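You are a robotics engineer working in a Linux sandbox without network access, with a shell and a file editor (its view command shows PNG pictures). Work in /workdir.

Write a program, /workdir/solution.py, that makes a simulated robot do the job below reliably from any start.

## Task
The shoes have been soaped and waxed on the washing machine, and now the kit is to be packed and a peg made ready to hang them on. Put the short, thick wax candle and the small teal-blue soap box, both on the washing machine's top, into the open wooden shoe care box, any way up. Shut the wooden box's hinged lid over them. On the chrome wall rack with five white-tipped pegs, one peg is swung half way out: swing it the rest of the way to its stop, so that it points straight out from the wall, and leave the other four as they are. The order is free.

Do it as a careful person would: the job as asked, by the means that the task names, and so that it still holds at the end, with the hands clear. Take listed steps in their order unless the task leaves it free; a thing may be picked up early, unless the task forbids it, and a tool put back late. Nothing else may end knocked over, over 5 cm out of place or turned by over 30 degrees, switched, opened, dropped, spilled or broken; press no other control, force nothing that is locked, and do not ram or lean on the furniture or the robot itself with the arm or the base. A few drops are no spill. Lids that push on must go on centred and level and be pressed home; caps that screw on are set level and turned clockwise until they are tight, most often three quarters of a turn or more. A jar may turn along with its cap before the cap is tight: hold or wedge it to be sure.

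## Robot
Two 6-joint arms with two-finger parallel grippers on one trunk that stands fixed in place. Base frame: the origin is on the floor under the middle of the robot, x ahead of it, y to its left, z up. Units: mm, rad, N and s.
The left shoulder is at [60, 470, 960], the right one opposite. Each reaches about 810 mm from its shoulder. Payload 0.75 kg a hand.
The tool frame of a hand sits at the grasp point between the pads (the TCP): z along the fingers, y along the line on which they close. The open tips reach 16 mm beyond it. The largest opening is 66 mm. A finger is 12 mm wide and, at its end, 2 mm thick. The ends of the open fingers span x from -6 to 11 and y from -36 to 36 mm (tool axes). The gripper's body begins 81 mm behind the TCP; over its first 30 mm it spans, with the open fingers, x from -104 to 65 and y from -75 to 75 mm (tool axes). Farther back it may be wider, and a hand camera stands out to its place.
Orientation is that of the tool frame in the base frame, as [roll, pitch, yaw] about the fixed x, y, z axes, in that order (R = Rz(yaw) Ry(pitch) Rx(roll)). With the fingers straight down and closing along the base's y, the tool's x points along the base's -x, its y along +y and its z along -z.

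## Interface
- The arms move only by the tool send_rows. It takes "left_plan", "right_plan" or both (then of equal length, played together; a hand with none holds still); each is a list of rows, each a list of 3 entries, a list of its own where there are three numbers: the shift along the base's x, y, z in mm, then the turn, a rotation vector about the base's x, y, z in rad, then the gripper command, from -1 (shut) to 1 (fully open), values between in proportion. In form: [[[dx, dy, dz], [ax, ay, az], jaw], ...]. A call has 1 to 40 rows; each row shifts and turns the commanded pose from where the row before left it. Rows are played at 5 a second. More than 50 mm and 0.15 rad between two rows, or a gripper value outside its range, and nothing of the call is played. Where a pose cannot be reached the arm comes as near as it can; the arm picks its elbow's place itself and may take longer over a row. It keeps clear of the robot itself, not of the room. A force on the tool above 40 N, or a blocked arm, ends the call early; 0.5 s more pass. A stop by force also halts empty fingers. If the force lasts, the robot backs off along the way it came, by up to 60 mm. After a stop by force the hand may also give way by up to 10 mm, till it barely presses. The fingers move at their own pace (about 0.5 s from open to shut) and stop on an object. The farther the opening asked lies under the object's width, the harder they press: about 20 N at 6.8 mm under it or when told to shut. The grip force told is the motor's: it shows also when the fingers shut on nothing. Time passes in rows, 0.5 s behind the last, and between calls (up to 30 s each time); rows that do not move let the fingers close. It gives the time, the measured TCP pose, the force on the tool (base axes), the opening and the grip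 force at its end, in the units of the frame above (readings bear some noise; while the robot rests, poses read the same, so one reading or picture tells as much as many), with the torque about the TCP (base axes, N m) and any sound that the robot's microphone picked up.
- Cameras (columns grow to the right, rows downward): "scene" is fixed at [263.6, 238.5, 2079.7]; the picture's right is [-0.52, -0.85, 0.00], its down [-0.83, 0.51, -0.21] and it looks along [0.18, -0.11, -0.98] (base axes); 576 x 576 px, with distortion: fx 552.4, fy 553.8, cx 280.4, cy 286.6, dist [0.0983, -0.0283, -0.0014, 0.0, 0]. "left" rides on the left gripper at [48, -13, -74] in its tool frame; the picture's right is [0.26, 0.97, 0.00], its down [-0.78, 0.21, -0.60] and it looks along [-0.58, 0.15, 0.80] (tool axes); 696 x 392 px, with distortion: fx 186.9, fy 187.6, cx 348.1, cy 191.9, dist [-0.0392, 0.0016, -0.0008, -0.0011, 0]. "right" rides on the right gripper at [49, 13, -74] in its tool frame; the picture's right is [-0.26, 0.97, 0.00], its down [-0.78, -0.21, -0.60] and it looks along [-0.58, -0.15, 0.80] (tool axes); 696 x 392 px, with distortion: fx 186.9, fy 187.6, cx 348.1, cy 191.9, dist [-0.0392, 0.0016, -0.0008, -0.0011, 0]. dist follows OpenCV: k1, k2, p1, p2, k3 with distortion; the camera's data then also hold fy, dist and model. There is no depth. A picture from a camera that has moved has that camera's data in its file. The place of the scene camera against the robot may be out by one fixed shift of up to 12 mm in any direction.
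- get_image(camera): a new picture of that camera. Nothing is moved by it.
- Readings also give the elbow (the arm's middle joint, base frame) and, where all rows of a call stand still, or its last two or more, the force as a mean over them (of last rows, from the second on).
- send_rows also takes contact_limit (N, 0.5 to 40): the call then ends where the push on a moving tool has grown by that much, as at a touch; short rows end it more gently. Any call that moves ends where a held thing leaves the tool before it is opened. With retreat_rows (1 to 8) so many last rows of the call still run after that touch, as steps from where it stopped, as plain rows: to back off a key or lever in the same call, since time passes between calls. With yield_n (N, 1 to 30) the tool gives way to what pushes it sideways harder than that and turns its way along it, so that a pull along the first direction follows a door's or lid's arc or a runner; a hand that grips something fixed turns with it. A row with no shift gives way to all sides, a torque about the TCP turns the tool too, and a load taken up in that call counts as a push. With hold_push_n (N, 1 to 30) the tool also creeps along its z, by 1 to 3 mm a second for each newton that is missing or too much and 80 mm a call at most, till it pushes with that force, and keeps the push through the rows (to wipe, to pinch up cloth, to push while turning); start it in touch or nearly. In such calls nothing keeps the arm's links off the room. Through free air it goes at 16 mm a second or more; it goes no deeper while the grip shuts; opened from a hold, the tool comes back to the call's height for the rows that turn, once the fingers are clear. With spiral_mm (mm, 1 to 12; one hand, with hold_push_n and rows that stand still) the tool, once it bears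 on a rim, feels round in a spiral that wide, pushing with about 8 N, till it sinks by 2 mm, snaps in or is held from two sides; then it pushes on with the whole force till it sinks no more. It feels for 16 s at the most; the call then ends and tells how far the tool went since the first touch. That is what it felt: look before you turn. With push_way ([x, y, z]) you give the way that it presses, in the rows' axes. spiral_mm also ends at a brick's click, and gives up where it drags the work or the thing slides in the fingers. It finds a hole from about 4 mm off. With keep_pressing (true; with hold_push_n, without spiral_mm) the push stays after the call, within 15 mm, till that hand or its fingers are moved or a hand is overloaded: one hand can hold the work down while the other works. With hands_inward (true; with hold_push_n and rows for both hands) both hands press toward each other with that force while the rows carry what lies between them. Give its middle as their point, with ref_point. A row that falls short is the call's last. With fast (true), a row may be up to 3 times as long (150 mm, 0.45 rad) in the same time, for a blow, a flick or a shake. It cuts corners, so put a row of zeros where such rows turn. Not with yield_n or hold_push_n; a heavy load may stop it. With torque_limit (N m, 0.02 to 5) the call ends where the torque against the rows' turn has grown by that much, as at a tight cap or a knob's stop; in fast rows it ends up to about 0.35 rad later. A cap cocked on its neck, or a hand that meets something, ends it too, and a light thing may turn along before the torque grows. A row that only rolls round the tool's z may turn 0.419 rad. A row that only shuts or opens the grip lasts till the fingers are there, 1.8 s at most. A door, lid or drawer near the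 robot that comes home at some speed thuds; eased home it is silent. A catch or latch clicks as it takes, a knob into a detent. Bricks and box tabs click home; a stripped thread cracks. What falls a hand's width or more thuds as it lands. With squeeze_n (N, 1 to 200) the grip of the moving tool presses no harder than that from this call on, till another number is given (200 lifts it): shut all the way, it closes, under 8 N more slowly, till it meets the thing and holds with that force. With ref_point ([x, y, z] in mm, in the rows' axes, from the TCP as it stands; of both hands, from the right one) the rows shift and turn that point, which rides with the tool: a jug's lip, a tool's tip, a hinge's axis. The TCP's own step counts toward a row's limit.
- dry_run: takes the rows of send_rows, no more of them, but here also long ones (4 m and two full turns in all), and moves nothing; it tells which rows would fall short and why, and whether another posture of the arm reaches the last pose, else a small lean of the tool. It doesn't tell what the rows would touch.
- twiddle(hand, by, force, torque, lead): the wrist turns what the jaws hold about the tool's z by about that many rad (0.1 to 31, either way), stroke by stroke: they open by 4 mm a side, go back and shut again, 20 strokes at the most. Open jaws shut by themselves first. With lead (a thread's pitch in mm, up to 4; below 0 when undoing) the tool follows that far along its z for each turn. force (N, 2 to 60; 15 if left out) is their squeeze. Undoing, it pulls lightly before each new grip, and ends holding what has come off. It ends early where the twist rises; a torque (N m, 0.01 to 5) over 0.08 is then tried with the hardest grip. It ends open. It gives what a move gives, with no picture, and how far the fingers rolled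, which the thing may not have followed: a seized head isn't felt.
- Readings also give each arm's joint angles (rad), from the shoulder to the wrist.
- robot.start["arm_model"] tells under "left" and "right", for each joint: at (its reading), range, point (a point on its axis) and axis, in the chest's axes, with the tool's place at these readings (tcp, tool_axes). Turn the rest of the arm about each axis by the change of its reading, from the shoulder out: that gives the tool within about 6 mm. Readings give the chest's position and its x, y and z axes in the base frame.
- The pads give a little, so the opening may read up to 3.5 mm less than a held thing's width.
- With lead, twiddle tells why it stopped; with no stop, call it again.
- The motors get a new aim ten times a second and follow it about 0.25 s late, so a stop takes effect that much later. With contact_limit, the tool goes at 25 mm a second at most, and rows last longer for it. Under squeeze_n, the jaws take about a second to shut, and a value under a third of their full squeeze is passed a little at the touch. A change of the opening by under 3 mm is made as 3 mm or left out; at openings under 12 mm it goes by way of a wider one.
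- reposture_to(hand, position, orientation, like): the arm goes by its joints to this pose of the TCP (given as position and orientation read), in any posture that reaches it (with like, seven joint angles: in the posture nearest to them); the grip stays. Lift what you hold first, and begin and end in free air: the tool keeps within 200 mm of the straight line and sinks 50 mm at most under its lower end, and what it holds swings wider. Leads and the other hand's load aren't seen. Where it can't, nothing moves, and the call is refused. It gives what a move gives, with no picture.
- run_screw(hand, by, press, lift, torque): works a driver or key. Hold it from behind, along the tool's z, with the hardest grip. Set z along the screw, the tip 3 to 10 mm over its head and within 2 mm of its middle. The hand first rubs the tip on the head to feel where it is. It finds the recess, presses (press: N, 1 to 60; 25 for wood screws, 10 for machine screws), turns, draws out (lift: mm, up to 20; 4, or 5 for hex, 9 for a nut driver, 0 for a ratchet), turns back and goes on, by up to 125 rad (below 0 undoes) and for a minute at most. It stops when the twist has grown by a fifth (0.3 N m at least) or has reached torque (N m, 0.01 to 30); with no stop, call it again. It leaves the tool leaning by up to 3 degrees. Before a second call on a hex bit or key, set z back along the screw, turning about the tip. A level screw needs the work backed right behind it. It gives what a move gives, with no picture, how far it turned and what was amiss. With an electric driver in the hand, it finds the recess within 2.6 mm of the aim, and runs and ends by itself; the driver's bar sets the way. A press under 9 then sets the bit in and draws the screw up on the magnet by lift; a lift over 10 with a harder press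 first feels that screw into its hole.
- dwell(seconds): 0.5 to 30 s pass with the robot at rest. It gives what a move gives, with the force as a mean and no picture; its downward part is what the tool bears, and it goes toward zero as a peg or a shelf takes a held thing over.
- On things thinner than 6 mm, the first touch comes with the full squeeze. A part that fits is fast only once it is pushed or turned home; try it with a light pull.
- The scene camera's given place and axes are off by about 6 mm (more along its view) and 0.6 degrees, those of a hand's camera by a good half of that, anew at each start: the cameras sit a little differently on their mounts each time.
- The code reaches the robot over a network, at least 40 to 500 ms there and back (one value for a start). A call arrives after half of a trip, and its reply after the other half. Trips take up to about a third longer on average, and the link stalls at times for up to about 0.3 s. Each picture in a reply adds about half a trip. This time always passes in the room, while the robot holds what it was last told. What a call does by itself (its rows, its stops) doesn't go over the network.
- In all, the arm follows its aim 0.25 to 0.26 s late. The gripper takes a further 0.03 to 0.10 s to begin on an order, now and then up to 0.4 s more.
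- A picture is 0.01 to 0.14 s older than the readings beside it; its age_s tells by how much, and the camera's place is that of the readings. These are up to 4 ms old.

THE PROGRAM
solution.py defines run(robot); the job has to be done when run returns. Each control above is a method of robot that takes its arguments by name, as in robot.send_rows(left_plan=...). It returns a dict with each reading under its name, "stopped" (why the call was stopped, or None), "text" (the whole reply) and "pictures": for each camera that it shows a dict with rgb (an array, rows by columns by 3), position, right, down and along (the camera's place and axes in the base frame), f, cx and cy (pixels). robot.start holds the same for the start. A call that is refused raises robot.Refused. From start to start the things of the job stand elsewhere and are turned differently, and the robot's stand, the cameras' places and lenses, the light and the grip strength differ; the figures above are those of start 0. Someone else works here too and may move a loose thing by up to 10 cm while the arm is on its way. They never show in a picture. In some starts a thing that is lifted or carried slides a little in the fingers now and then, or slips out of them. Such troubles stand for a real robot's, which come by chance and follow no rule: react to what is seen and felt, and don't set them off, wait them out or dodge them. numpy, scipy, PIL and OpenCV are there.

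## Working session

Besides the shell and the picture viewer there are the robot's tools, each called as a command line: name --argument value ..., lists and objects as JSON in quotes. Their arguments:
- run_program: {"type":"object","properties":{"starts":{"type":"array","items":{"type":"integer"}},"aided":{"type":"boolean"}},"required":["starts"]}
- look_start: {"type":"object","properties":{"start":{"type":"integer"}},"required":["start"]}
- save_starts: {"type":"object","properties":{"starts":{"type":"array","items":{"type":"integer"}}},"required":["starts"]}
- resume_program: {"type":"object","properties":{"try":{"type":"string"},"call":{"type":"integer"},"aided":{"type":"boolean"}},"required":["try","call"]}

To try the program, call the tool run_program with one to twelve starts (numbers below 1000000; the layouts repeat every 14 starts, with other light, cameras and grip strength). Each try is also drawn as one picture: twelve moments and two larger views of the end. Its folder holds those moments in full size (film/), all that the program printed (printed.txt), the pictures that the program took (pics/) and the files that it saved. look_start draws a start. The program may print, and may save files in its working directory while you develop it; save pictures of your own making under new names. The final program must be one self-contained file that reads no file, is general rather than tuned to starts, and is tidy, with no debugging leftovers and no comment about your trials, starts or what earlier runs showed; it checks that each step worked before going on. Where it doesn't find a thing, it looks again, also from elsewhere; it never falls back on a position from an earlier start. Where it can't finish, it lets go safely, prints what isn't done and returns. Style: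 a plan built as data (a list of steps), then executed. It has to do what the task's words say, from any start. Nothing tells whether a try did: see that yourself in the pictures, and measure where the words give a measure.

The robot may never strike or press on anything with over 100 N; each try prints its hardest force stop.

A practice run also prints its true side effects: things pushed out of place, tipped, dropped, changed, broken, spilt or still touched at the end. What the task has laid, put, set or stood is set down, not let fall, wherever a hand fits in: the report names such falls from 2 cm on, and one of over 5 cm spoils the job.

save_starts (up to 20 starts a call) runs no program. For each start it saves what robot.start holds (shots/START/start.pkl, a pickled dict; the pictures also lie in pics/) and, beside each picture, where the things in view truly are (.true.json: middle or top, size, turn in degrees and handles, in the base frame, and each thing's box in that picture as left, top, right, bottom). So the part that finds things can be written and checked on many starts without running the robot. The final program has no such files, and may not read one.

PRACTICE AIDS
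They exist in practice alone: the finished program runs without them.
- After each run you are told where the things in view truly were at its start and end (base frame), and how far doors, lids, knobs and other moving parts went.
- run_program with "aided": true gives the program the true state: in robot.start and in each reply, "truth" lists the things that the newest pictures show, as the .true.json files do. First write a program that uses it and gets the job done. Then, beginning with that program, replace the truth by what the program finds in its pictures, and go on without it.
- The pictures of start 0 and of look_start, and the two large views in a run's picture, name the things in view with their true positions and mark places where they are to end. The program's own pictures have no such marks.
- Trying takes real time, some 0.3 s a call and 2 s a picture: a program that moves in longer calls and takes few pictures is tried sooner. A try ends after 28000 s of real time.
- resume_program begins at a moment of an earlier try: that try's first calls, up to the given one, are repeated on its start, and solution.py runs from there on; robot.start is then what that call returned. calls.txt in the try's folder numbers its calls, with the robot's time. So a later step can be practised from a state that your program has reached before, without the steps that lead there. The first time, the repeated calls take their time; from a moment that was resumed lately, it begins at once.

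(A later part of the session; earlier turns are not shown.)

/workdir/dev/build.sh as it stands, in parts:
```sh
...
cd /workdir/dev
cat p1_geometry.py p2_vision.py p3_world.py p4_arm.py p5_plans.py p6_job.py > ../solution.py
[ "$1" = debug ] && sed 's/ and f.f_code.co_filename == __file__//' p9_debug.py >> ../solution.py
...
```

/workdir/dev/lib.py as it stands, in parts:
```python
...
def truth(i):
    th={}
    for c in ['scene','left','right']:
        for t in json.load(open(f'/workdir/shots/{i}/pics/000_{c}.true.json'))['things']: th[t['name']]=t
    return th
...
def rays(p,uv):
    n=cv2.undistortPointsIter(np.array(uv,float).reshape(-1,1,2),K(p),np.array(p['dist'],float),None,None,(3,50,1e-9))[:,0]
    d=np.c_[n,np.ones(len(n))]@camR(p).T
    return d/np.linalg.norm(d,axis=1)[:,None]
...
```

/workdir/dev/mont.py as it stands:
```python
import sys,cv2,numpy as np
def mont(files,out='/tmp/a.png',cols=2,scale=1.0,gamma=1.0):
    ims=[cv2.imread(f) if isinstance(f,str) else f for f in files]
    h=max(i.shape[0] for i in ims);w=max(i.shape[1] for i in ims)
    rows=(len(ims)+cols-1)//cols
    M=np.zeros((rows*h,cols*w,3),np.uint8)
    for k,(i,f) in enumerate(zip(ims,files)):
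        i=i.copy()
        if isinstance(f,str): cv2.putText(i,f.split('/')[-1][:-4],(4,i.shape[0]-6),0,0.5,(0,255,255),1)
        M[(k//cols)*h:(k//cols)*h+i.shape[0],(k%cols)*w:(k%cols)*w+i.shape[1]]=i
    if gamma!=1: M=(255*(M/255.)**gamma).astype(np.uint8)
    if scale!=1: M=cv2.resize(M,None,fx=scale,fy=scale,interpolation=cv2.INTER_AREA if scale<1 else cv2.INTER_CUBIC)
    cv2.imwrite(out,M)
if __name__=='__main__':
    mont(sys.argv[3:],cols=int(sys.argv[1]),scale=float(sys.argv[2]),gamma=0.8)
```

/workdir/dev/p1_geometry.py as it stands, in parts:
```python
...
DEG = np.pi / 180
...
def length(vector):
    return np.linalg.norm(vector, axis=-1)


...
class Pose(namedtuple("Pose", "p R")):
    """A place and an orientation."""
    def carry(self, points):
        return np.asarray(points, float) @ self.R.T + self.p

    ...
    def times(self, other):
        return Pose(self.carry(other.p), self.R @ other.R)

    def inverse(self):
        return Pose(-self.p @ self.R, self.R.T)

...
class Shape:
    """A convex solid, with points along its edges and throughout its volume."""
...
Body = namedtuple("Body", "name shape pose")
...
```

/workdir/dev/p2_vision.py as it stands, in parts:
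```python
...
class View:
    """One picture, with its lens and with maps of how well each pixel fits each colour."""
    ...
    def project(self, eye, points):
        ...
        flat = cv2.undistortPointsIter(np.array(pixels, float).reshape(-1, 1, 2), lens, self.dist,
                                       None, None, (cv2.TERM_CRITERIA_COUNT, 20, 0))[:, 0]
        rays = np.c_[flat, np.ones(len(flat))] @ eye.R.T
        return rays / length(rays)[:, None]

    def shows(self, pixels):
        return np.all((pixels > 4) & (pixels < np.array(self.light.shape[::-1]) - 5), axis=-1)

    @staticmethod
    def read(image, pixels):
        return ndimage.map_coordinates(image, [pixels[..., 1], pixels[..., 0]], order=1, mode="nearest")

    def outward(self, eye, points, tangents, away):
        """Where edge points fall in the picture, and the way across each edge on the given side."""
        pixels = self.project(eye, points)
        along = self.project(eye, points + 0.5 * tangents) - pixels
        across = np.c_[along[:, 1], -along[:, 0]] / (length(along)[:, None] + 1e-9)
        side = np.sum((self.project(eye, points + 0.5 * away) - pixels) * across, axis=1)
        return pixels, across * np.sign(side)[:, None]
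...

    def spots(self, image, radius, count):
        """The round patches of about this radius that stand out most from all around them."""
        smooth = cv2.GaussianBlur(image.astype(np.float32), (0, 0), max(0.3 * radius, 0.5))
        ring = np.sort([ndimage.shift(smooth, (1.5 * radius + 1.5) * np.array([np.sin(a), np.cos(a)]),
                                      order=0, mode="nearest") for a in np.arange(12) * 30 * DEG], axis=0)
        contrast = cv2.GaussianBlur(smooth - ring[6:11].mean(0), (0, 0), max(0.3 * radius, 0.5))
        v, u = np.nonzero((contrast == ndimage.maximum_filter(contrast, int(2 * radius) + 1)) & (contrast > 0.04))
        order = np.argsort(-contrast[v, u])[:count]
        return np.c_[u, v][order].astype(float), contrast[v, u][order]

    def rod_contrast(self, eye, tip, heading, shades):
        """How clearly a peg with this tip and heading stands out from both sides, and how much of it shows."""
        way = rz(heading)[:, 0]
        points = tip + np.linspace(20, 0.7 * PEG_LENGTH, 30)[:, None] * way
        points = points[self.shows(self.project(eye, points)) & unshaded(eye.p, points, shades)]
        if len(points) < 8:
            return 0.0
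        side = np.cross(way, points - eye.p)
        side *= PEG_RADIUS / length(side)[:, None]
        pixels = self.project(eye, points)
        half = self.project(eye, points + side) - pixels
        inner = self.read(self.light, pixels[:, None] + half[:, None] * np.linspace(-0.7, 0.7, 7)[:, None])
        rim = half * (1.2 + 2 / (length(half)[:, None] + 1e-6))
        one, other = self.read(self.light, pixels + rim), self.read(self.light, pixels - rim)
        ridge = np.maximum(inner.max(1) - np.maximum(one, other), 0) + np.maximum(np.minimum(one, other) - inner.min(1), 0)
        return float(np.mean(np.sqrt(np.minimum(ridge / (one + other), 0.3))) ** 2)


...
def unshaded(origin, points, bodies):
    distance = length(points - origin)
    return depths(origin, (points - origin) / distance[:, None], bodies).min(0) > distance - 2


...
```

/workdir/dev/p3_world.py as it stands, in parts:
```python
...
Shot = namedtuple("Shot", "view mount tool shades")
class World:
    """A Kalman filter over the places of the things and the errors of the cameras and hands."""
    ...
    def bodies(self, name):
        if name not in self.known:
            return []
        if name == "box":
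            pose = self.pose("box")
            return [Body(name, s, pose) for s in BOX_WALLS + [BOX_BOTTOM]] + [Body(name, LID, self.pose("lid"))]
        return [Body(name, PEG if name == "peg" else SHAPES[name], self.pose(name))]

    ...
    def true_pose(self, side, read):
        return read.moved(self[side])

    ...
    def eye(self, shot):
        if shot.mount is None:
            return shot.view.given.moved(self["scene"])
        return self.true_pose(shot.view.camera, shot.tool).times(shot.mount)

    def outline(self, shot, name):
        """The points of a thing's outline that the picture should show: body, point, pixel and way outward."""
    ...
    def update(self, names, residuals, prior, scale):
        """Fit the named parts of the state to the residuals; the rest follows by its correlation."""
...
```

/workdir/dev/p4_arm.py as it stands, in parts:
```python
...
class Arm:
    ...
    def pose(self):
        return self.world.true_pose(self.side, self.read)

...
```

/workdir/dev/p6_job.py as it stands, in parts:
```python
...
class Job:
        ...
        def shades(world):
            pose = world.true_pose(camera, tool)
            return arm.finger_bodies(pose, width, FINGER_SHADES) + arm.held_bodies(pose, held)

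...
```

run_program --starts '[9]' --aided true

```text
start 9: the program ran to its end; ended at 164 s after 64 calls; force stops 0; side effects: candle was dropped, not set down; pillar candle was let fall 17 cm into its place; picture: runs/005_start9/film.png
truly, at the start (base frame, mm): pillar candle middle [319.0, 322.0, 875.0], turned 22.0 degrees; shoe care box middle [420.0, 186.0, 910.0], turned -180.0 degrees; laundry soap box middle [430.0, 362.0, 880.0], turned -155.0 degrees; shoe care box lid middle [420.0, 91.0, 1046.0], turned to 100.0 degrees (shut 0.0, open 100.0); second towel arm middle [704.0, 56.0, 1165.0], turned to 45.0 degrees (shut 0.0, open 95.0); floor rag middle [420.0, 549.0, 862.0], its own corners [[423.0, 576.0, 853.0], [490.0, 458.0, 853.0], [287.0, 563.0, 855.0], [466.0, 669.0, 856.0]], 55% lying open; spark button middle [640.0, -440.0, 1230.0], slid to -0.0 (shut 0.0, open 3.0); water heater knob middle [630.0, -310.0, 1230.0], turned to 0.0 degrees (shut 0.0, open 130.0); washing machine program dial middle [256.0, 435.0, 776.0], turned to 0.0 degrees (shut 0.0, open 315.0); washing machine soap drawer middle [347.0, 616.0, 770.0], slid to 0.0 (shut 0.0, open 200.0)
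truly, at the end (base frame, mm): pillar candle middle [366.0, 182.0, 878.0], turned -134.0 degrees; shoe care box middle [420.0, 186.0, 910.0], turned 180.0 degrees; laundry soap box middle [422.0, 187.0, 886.0], turned -107.0 degrees; shoe care box lid middle [420.0, 91.0, 1046.0], turned to 100.0 degrees (shut 0.0, open 100.0); second towel arm middle [704.0, 56.0, 1165.0], turned to 45.0 degrees (shut 0.0, open 95.0); floor rag middle [420.0, 549.0, 862.0], its own corners [[423.0, 576.0, 853.0], [490.0, 458.0, 853.0], [287.0, 563.0, 855.0], [466.0, 669.0, 856.0]], 55% lying open; spark button middle [640.0, -440.0, 1230.0], slid to -0.0 (shut 0.0, open 3.0); water heater knob middle [630.0, -310.0, 1230.0], turned to 0.0 degrees (shut 0.0, open 130.0); washing machine program dial middle [256.0, 435.0, 776.0], turned to 0.0 degrees (shut 0.0, open 315.0); washing machine soap drawer middle [347.0, 616.0, 770.0], slid to 0.0 (shut 0.0, open 200.0)
truly, parts that move: shoe care box lid turns from 0 (shut) to 100 (open) degrees: 100 at the start, 100 to 100 on the way, 100 at the end; second towel arm turns from 0 (shut) to 95 (open) degrees: 45 at the start, 45 to 45 on the way, 45 at the end; spark button slides from 0 (shut) to 3 (open) mm: -0 at the start, -0 to -0 on the way, -0 at the end; water heater knob turns from 0 (shut) to 130 (open) degrees: 0 at the start, 0 to 0 on the way, 0 at the end; washing machine program dial turns from 0 (shut) to 315 (open) degrees: 0 at the start, 0 to 0 on the way, 0 at the end; washing machine soap drawer slides from 0 (shut) to 200 (open) mm: 0 at the start, 0 to 0 on the way, 0 at the end; washing machine start button slides from 0 (shut) to 2 (open) mm: -0 at the start, -0 to -0 on the way, -0 at the end; washing machine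 power button slides from 0 (shut) to 2 (open) mm: -0 at the start, -0 to -0 on the way, -0 at the end
Trouble: there is no room for the candle in the box.
  at call 36
Trouble: there is no room for the candle in the box.
  at call 37
Trouble: there is no room for the candle in the box.
  at call 37
Trouble: there is no room for the candle in the box.
  at call 37
Trouble: there is no room for the candle in the box.
  at call 37
Trouble: there is no room for the candle in the box.
  at call 37
Trouble: there is no free way.
  at call 37
Trouble: there is no free way.
  at call 37
Trouble: the peg's tip is not seen.
  at call 44
Trouble: the peg's tip is not seen.
  at call 51
Trouble: the peg's tip is not seen.
  at call 58
Not done: put the candle into the wooden box; shut the lid; swing the peg out to its stop.
```

```bash
cd /workdir; cut -c1-190 runs/005_start9/trace.txt | head -62
```

```text
0 LOOK scene top850 lid101 box+0.89[-0.8 16.8] soap+0.83[ 2.5 17.9] candle+0.75[ 0.1 18.3] cpu2
1 LOOK left top848 lid100 box+0.88[-3.6  0. ] soap+0.63[ -6.  -24.3]LYING candle+0.86[-2.2  1.9] cpu3
3 t5 l travel<lookouts 8 [ 323.  349. 1205.] lag [ 3.2 -0.3 -9.7] [0.6 1.6 0.2] F [ 3. -0. -5.] w 66.0 
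4 LOOK left top848 lid100 box+0.96[-2.9 -0.2] soap+0.86[-0.1  1. ] candle-0.00[-2.   1.6] cpu3
5 t10 l travel<pick 11 [430. 363. 985.] lag [-3.7 -1.4  7.8] [ 0.7 -1.  -0.4] F [ 2. -0.  6.] w 66.0 
6 LOOK left top849 lid100 box-0.84[-3.3 -1.1] soap+0.95[-2.8 -0. ] candle-0.00[-2.2  1. ] cpu5
7 t11 l settle<pick 1 [431. 364. 979.] lag [0.2 0.1 0.6] [ 0.  -0.1 -0.2] F [ 0. -1.  7.] w 66.0 
8 t13 l pick<pack 5 [431. 364. 939.] lag [0.6 0.4 0.1] [-0.  -0.  -0.2] F [ 2. -2.  7.] w 66.0 
9 LOOK left top849 lid100 box-0.80[-3.3 -1.2] soap+0.95[-2.5  0.6] candle-0.00[-2.2  0.9] cpu5
10 t14 l pick<pack 6 [432. 364. 899.] lag [ 0.6 -0.2  0.1] [-0.3 -0.   0.1] F [ 1. -1.  6.] w 66.0 
11 t16 l set_opening<pick 2 [432. 365. 898.] lag [ 0.7  0.8 -0.1] [ 0.2 -0.2  0.4] F [-1.  0.  7.] w 39.6 
12 t18 l pick<pack 8 [429. 366. 957.] lag [ -2.3   2.2 -21.6] [1.2 2.8 0.5] F [  0.  -0. -13.] w 39.6 
13 t28 l travel<stow 18 [ 353.  173. 1053.] lag [-0.5  0.9  3. ] [ 1.5 -0.6  0.4] F [-8. 13. -9.] w 39.6 
14 LOOK scene top849 lid100 box+0.87[-3.4 -0.4] candle+0.79[-2.7 -0.3] cpu12
15 LOOK left top849 lid100 box+0.86[-3.2 -0.7] candle-0.00[-2.6 -0.3] cpu12
16 t31 l stow<pack 8 [394. 184. 963.] lag [-0.5 -0.7  4.8] [ 0.4 -0.6  0.2] F [-0. -2.  4.] w 39.6 
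17 t32 l settle<stow 1 [395. 185. 959.] lag [0.9 0.3 0.4] [ 0.4 -0.3  0.2] F [-0. -2.  5.] w 39.6 
18 t34 l set_down<stow 6 [411. 188. 923.] lag [ 0.1 -1.4  0.8] [-0.1  0.4  0. ] F [ 1. -2.  4.] w 39.6 
19 t36 l set_opening<set_down 2 [410. 188. 922.] lag [-0.4 -1.7 -0.2] [-0.2  0.6  0.1] F [-3.  2. -1.] w 52.4 
20 t38 l stow<pack 10 [ 357.  173. 1034.] lag [  3.4  -0.5 -15.7] [1.5 1.2 0.1] F [ 1.  0. -9.] w 52.4 
21 LOOK left top850 lid101 box+0.84[-1.3 -0.4] soap+0.57[-1.2  1.2] candle-0.00[-1.7 -0.1] cpu12
22 LOOK left top850 lid101 box+0.84[-1.  -0.3] soap+0.58[-0.7  1.6] candle-0.00[-1.6  0. ] cpu13
23 LOOK scene top850 lid100 box+0.89[-1.7  0.2] soap+0.93[-1.5  0.5] candle+0.80[-1.1  0.5] cpu13
24 t43 l withdraw<travel 10 [ 292.  149. 1184.] lag [0.3 0.4 6.7] [-1.3 -0.7  0. ] F [ -5.  16. -14.] w 52.4 
25 t45 l set_opening<travel 2 [ 292.  149. 1184.] lag [-0.   0.2  3.3] [-0.5 -0.4  0. ] F [ 1. -6.  5.] w 65.6 
26 t51 l travel<pick 23 [300. 339. 967.] lag [-1.3  0.4  2.1] [ 0.4  2.4 -0.1] F [12. -6.  3.] w 65.6 
27 LOOK left top850 lid100 box+0.96[-2.1 -0.5] soap-0.00[-1.7  0.4] candle+0.86[-1.8  2.1] cpu15
28 t53 l pick<pack 5 [310. 331. 937.] lag [0.2 0.  9. ] [-0.5 -0.2  0. ] F [1. 1. 6.] w 65.6 
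29 LOOK left top850 lid100 box+0.95[-2.1 -0.3] soap-0.00[-1.7  0.5] candle+0.80[-2.1  2. ] cpu15
30 t54 l settle<pick 2 [310. 331. 927.] lag [ 0.6 -0.4 -0.6] [-0.1  0.  -0. ] F [1. 2. 8.] w 65.6 
31 t56 l pick<pack 6 [321. 323. 890.] lag [ 1.1  1.2 -0.1] [ 0.1  0.  -0.2] F [0. 0. 7.] w 65.6 
32 t58 l set_opening<pick 2 [320. 323. 889.] lag [ 0.1  0.6 -0.4] [ 0.1  0.1 -0.1] F [-1.  4.  7.] w 42.4 
33 t60 l pick<pack 8 [296. 341. 952.] lag [ -4.5   0.1 -12.8] [ 0.9  1.6 -0.2] F [  3.  -2. -12.] w 42.4 
34 t86 l travel<stow 32 [ 316.  180. 1043.] lag [-1.4  1.4 -0.7] [0.5 1.6 0.3] F [-8. 11. -6.] w 42.4 
35 LOOK scene top850 lid100 box+0.90[-2.  -0.1] soap+0.94[-1.7  0.3] cpu34
36 LOOK left top851 lid100 box+0.85[ -44.3 -210.9] soap+0.92[-0.1  0.7] cpu35
TROUBLE in pack ('candle',)
37 t98 l withdraw<recover 4 [ 313.  175. 1073.] lag [ 3.2 -0.6  0.3] [-0.1  0.2  0.1] F [-8. 12. -9.] w 42.4 
TROUBLE in pack ('candle',)
TROUBLE in pack ('candle',)
TROUBLE in pack ('candle',)
TROUBLE in pack ('candle',)
TROUBLE in pack ('candle',)
TROUBLE in let_go ()
TROUBLE in let_go ()
38 t129 l set_opening<travel 2 [ 312.  174. 1073.] lag [ 0.8 -1.7  0.2] [0.1 0.6 0.1] F [-6.  7. -6.] w 66.0 
39 t137 l travel<take_peg 29 [ 222.  246. 1230.] lag [-0.5 -6.1 -0.1] [ 1.  -0.3 -0.2] F [ -5. -10.   6.] w 66.0 
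   follow_peg [ 305.8  212.1 1229.7]
   follow_peg None
   see_peg (array([ 305.6,  213.4, 1230.1]), np.float64(5.0), 45.0)
42 t139 l take_peg<swing_peg 5 [ 275.  234. 1229.] lag [ 0.8  4.3 -0.9] [0.1 0.1 0.4] F [-5.  9. -7.] w 66.0 
43 t139 l settle<take_peg 1 [ 276.  230. 1229.] lag [ 1.1 -0.1 -0.7] [-0.  -0.1  0.1] F [-1.  9. -7.] w 66.0 
   follow_peg None
TROUBLE in swing_peg ()
45 t141 l withdraw<recover 5 [ 219.  241. 1232.] lag [ 0.3 -8.8  2.8] [ 0.2 -0.4 -0.3] F [  3. -11.   4.] w 66.0 
46 t142 l travel<take_peg 1 [ 221.  245. 1232.] lag [-1.4 -3.2  2.2] [-0.  -0.2 -0.1] F [ -6. -11.   6.] w 66.0 
   follow_peg [ 305.8  212.1 1230. ]
   follow_peg None
   see_peg (array([ 305.8,  212.2, 1230.1]), np.float64(5.0), 45.0)
49 t144 l take_peg<swing_peg 5 [ 275.  233. 1228.] lag [ 0.1  3.7 -1.8] [-0.1  0.2 -0.1] F [-4.  9. -8.] w 66.0 
50 t145 l settle<take_peg 1 [ 275.  229. 1230.] lag [0.7 0.1 0.2] [-0.1  0.2 -0.2] F [ 0. 10. -7.] w 66.0 
   follow_peg None
```

View /workdir/runs/005_start9/film.png

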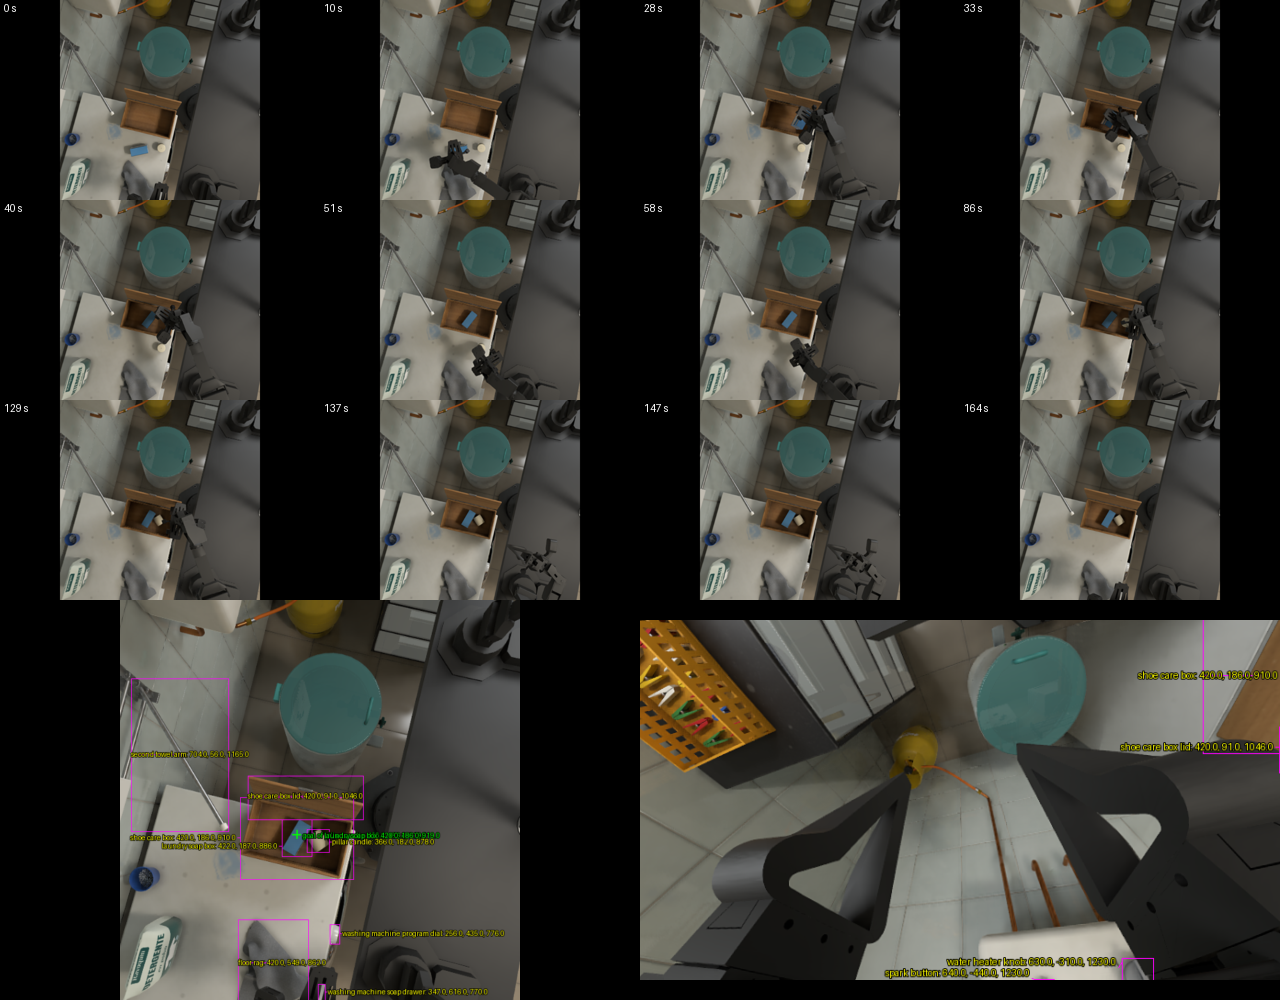

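```bash
cd /workdir/dev; cat > replay.py <<'E'
exec(''.join(open('/workdir/dev/'+f).read() for f in ['p1_geometry.py','p2_vision.py','p3_world.py','p4_arm.py','p5_plans.py']))
import pickle,sys,glob
from mont import mont
np.set_printoptions(precision=1,suppress=True,linewidth=200)
def W(d):
    w=World(); w.__dict__.update(copy.deepcopy(d)); return w
def load(run):
    run=glob.glob(f'/workdir/runs/{run}*')[0]; return pickle.load(open(run+'/shots.pkl','rb'))
def shot_of(s):
    w=W(s['world']); cam=s['camera']; B=[Body(n,Shape(c,50),Pose(*p)) for n,c,p in s['shades']]
    if cam=='scene': return Shot(View(cam,s['picture']),None,None,lambda w:B),w
    tool=Pose(*s['tool']); inv=w.true_pose(cam,tool).inverse(); L=[Body(b.name,b.shape,inv.times(b.pose)) for b in B]
    return Shot(View(cam,s['picture']),Pose(*s['mount']),tool,lambda w:[Body(b.name,b.shape,w.true_pose(cam,tool).times(b.pose)) for b in L]),w
def paint(s,shot,worlds):
    im=np.ascontiguousarray((255*(np.asarray(s['picture']['rgb'])[:,:,::-1]/255.)**0.75).astype(np.uint8))
    for w,col in zip(worlds,[(0,0,255),(0,255,0)]):
        for n in('box','soap','candle'):
            if n in w.known:
                for p in w.outline(shot,n)[2]: cv2.circle(im,tuple(p.round().astype(int)),1,col,-1)
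        if 'peg' in w.known:
            for p in shot.view.project(w.eye(shot),w.pose('peg').carry([[d,0,0] for d in range(0,351,35)])): cv2.circle(im,tuple(p.round().astype(int)),2,col,1)
    cv2.putText(im,f"{s['n']} {s['camera']}",(4,im.shape[0]-6),0,0.6,(0,255,255),1)
    return im
if __name__=='__main__':
    S=load(sys.argv[1]); ims=[]
    for s in S:
        if str(s['n']) in sys.argv[2:]:
            shot,w=shot_of(s); im=paint(s,shot,[w]+([W(s['after'])] if 'after' in s else []))
            ims.append(im if im.shape[0]<400 else cv2.resize(im,(392,392),interpolation=cv2.INTER_AREA))
    mont(ims,cols=2)
E
python3 replay.py 005 1 4 15 21 35 36
```

```text
(no output)
```

View /tmp/a.png

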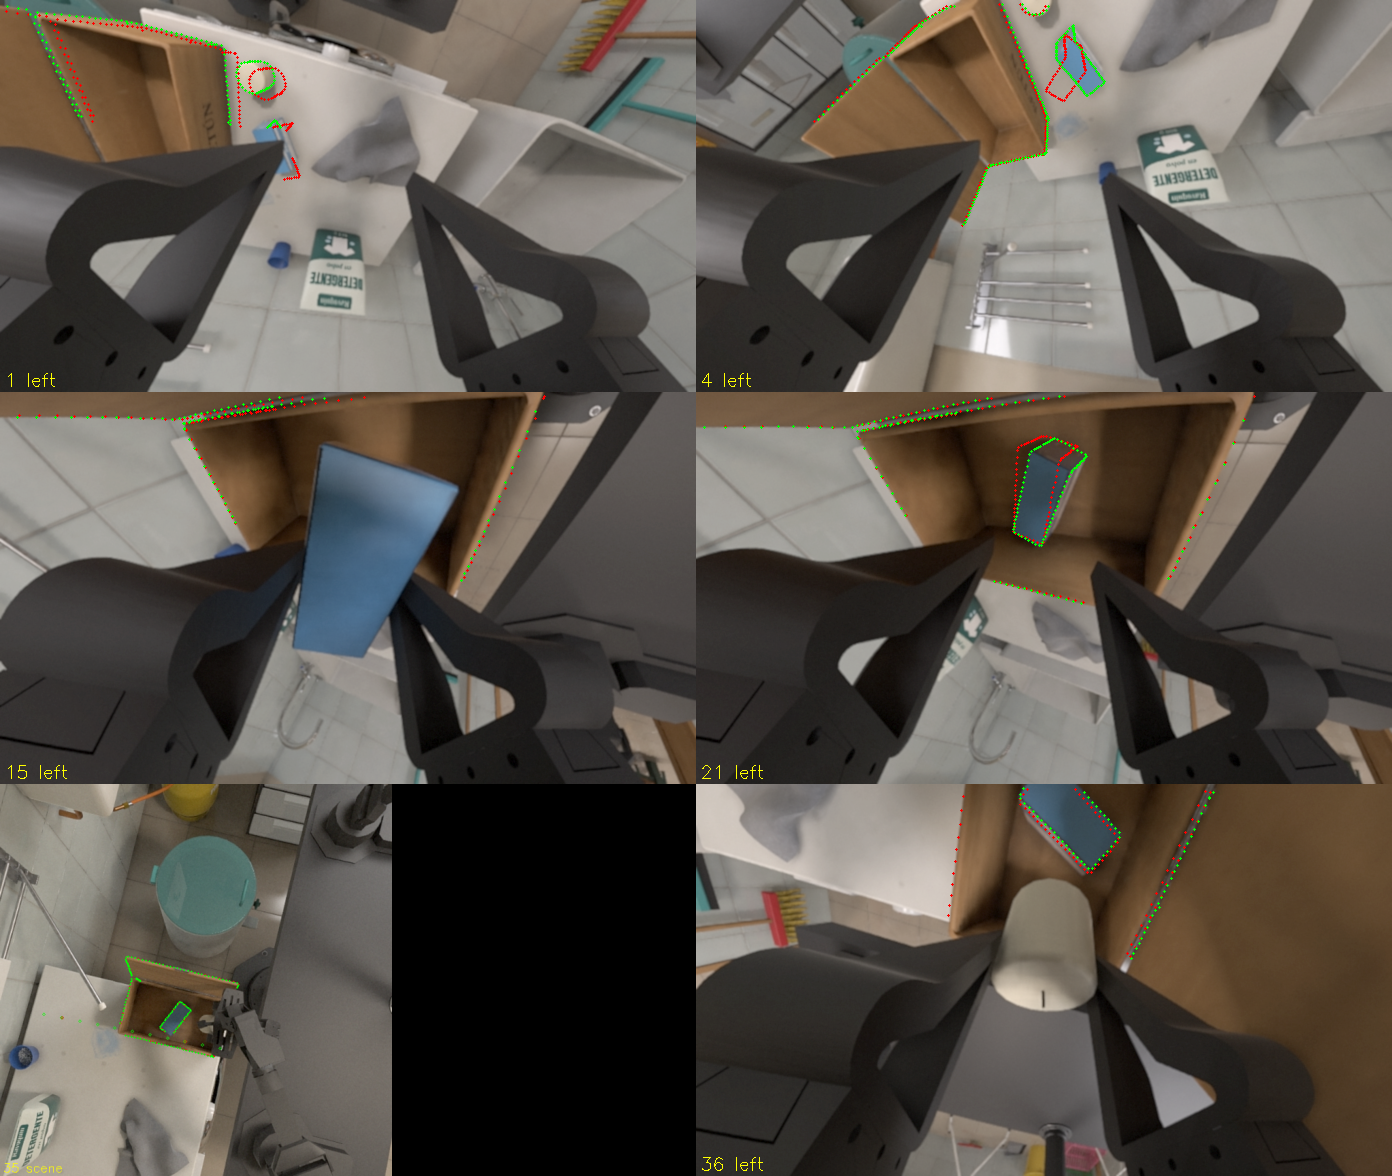

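```bash
cd /workdir/dev; cat > dbg2.py <<'E'
from replay import *
import lib
S=load('005'); a,_=shot_of(S[2]); b,_=shot_of(S[3]); w=W(S[3]['after']); tip=np.array([562.5,197.5,1165])
ims=[]
for sh in(a,b):
    v=sh.view; eye=w.eye(sh); px=v.project(eye,tip)[0]; print(v.camera,px,'radius',8.5*v.focus[0]/length(tip-eye.p))
    for r in(2.5,3.5,5,6):
        p,c=v.spots(v.maps['peg'],r,10); print(' ',r,[(f'{x:.2f}'+('*' if length(q-px)<12 else '')) for q,x in zip(p,c)])
# all scene pictures
for i in range(20):
    s=lib.load(i); th=lib.truth(i); v=View('scene',s['pictures']['scene']); tip=np.array(th['second towel arm']['pivot'])+[-247.5,247.5,0]
    px=v.project(v.given,tip)[0]; r=8.5*v.focus[0]/length(tip-v.given.p); p,c=v.spots(v.maps['peg'],r,10); k=length(p-px).argmin()
    t=v.given.p+v.rays(v.given,p[k])[0]*length(tip-v.given.p); H=np.arange(-75,76)*DEG; rc=np.array([v.rod_contrast(v.given,t,h,[]) for h in H])
    u=p[k].astype(int)
    print(i,f'r{r:.1f} rank{k} off{length(p[k]-px):.0f} c{c[k]:.2f} other{np.delete(c,k).max():.2f} light{v.light[u[1],u[0]]:.2f} warm{v.warm[u[1],u[0]]:.2f} head{H[rc.argmax()]/DEG:.0f} rod{rc.max():.3f} elsewhere{rc[abs(H+45*DEG)>8*DEG].max():.3f}')
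E
python3 dbg2.py
```

```text
scene [148.4 328.4] radius 5.735349313027123
  2.5 ['0.65', '0.55', '0.44*', '0.43', '0.42', '0.40', '0.39', '0.37', '0.33', '0.33']
  3.5 ['0.74', '0.56*', '0.52', '0.37', '0.36', '0.34', '0.32', '0.32', '0.31', '0.31']
  5 ['0.81', '0.55*', '0.50', '0.50', '0.48', '0.44', '0.40', '0.35', '0.27', '0.26']
  6 ['0.77', '0.48', '0.47', '0.47*', '0.45', '0.38', '0.34', '0.23', '0.22', '0.21']
left [317.5 245.8] radius 4.338892982736084
  2.5 ['0.69', '0.64', '0.45', '0.40', '0.38', '0.38', '0.37', '0.37', '0.37', '0.34']
  3.5 ['0.59', '0.51', '0.44', '0.41', '0.36', '0.35', '0.35', '0.35', '0.34', '0.34']
  5 ['0.42', '0.36', '0.35', '0.35', '0.35', '0.33', '0.32', '0.32', '0.30', '0.27']
  6 ['0.42', '0.37', '0.36', '0.36', '0.35', '0.35', '0.30', '0.30', '0.28', '0.24']
0 r4.9 rank6 off3 c0.31 other0.47 light1.47 warm0.00 head-44 rod0.151 elsewhere0.025
1 r4.3 rank1 off11 c0.55 other0.66 light1.58 warm-0.05 head-44 rod0.232 elsewhere0.017
2 r6.4 rank1 off7 c0.33 other0.55 light1.49 warm-0.02 head-44 rod0.190 elsewhere0.028
3 r6.3 rank0 off16 c0.69 other0.56 light1.49 warm-0.01 head-45 rod0.247 elsewhere0.023
4 r5.6 rank0 off18 c0.85 other0.57 light1.52 warm-0.01 head-44 rod0.182 elsewhere0.018
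5 r5.5 rank5 off12 c0.31 other0.55 light1.65 warm-0.02 head-44 rod0.207 elsewhere0.037
6 r5.2 rank6 off86 c0.29 other0.44 light0.84 warm0.03 head-28 rod0.026 elsewhere0.026
7 r6.6 rank0 off13 c0.63 other0.27 light1.50 warm-0.01 head-44 rod0.254 elsewhere0.033
8 r4.8 rank5 off14 c0.31 other0.60 light1.42 warm-0.00 head-44 rod0.104 elsewhere0.050
9 r5.7 rank2 off5 c0.49 other0.79 light1.60 warm-0.01 head-45 rod0.200 elsewhere0.017
10 r5.3 rank5 off168 c0.37 other0.58 light1.31 warm-0.00 head11 rod0.026 elsewhere0.026
11 r6.5 rank6 off168 c0.28 other0.65 light0.75 warm-0.12 head-65 rod0.022 elsewhere0.022
12 r4.9 rank7 off13 c0.27 other0.72 light1.48 warm-0.02 head-44 rod0.178 elsewhere0.023
13 r5.0 rank8 off7 c0.27 other0.50 light1.51 warm-0.00 head-44 rod0.157 elsewhere0.034
14 r5.6 rank4 off6 c0.33 other0.56 light1.60 warm-0.01 head-43 rod0.162 elsewhere0.033
15 r6.6 rank1 off6 c0.28 other0.43 light1.55 warm-0.01 head-44 rod0.217 elsewhere0.032
16 r6.6 rank1 off14 c0.45 other0.70 light1.53 warm-0.03 head-44 rod0.212 elsewhere0.025
17 r5.2 rank4 off10 c0.29 other0.41 light1.59 warm0.01 head-44 rod0.132 elsewhere0.025
18 r6.4 rank0 off6 c0.96 other0.45 light1.47 warm-0.00 head-45 rod0.179 elsewhere0.016
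19 r5.8 rank5 off6 c0.29 other0.42 light1.58 warm-0.00 head-44 rod0.211 elsewhere0.034
```

```bash
cd /workdir/dev; python3 - <<'E'
s=open('p2_vision.py').read()
s=s.replace('''    def spots(self, image, radius, count):
        """The round patches of about this radius that stand out most from all around them."""''','''    @staticmethod
    def spots(image, radius, count, sides=slice(6, 11)):
        """The round patches of about this radius that stand out most from the brighter of their twelve sides."""''')
s=s.replace("smooth - ring[6:11].mean(0)","smooth - ring[sides].mean(0)")
s=s.replace('''    def rod_contrast(''','''    def tips(self, radius, count):
        return self.spots(self.maps["peg"], radius, count, slice(9, 11))

    def rod_contrast(''')
open('p2_vision.py','w').write(s)
E
cat > dbg2.py <<'E'
from replay import *
import lib
def rank(v,px,r,gate):
    out=''
    for rr in(r*0.7,r,):
        p,c=v.tips(rr,60); d=length(p-px); k=np.argmax(d<gate); out+=f' | r{rr:.1f} rank{k} off{d[k]:.0f} c{c[k]:.2f} top{c[0]:.2f}'
    return out
S=load('005'); tip=np.array([562.5,197.5,1165])
for s in S:
    sh,w=shot_of(s); w=W(s.get('after',s['world'])); eye=w.eye(sh); v=sh.view; px=v.project(eye,tip)[0]
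    if v.camera!='scene' and v.shows(px) and unshaded(eye.p,tip[None],sh.shades(w)+w.bodies('box'))[0] and s['n']<45: print(s['n'],px,rank(v,px,length(v.project(eye,tip+8.5*eye.R[:,:2].T)-px).mean(),12))
for i in range(20):
    s=lib.load(i); th=lib.truth(i); v=View('scene',s['pictures']['scene']); tip=np.array(th['second towel arm']['pivot'])+[-247.5,247.5,0]
    px=v.project(v.given,tip)[0]; print(i,rank(v,px,8.5*v.focus[0]/length(tip-v.given.p),20))
E
python3 dbg2.py
```

```text
4 [317.5 245.8]  | r3.2 rank2 off4 c0.24 top0.27 | r4.5 rank2 off4 c0.19 top0.22
41 [319.3  32.9]  | r3.4 rank1 off3 c0.32 top0.44 | r4.9 rank2 off3 c0.26 top0.49
44 [315.9  29.5]  | r4.0 rank1 off5 c0.28 top0.33 | r5.7 rank3 off4 c0.24 top0.39
0  | r3.4 rank1 off3 c0.38 top0.45 | r4.9 rank2 off3 c0.27 top0.36
1  | r3.0 rank0 off11 c0.52 top0.52 | r4.3 rank3 off11 c0.41 top0.44
2  | r4.5 rank0 off7 c0.38 top0.38 | r6.4 rank0 off7 c0.29 top0.29
3  | r4.4 rank0 off16 c0.60 top0.60 | r6.3 rank0 off16 c0.61 top0.61
4  | r3.9 rank0 off19 c0.58 top0.58 | r5.6 rank0 off18 c0.62 top0.62
5  | r3.9 rank2 off12 c0.36 top0.59 | r5.5 rank2 off12 c0.29 top0.46
6  | r3.7 rank2 off9 c0.31 top0.51 | r5.2 rank3 off9 c0.24 top0.27
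7  | r4.6 rank0 off13 c0.50 top0.50 | r6.6 rank0 off13 c0.59 top0.59
8  | r3.3 rank3 off14 c0.38 top0.50 | r4.8 rank2 off14 c0.31 top0.57
9  | r4.0 rank1 off5 c0.54 top0.56 | r5.7 rank1 off5 c0.43 top0.59
10  | r3.7 rank7 off11 c0.30 top0.58 | r5.3 rank6 off11 c0.24 top0.52
11  | r4.5 rank2 off17 c0.34 top0.47 | r6.5 rank11 off17 c0.20 top0.45
12  | r3.4 rank3 off13 c0.34 top0.58 | r4.9 rank5 off13 c0.24 top0.64
13  | r3.5 rank3 off7 c0.33 top0.53 | r5.0 rank5 off7 c0.26 top0.40
14  | r3.9 rank0 off6 c0.39 top0.39 | r5.6 rank4 off6 c0.30 top0.40
15  | r4.6 rank0 off5 c0.31 top0.31 | r6.6 rank0 off6 c0.27 top0.27
16  | r4.6 rank0 off14 c0.46 top0.46 | r6.6 rank1 off14 c0.38 top0.45
17  | r3.6 rank1 off10 c0.35 top0.40 | r5.2 rank1 off10 c0.28 top0.29
18  | r4.5 rank0 off6 c0.59 top0.59 | r6.4 rank0 off6 c0.70 top0.70
19  | r4.1 rank1 off6 c0.35 top0.39 | r5.8 rank1 off6 c0.28 top0.36
```

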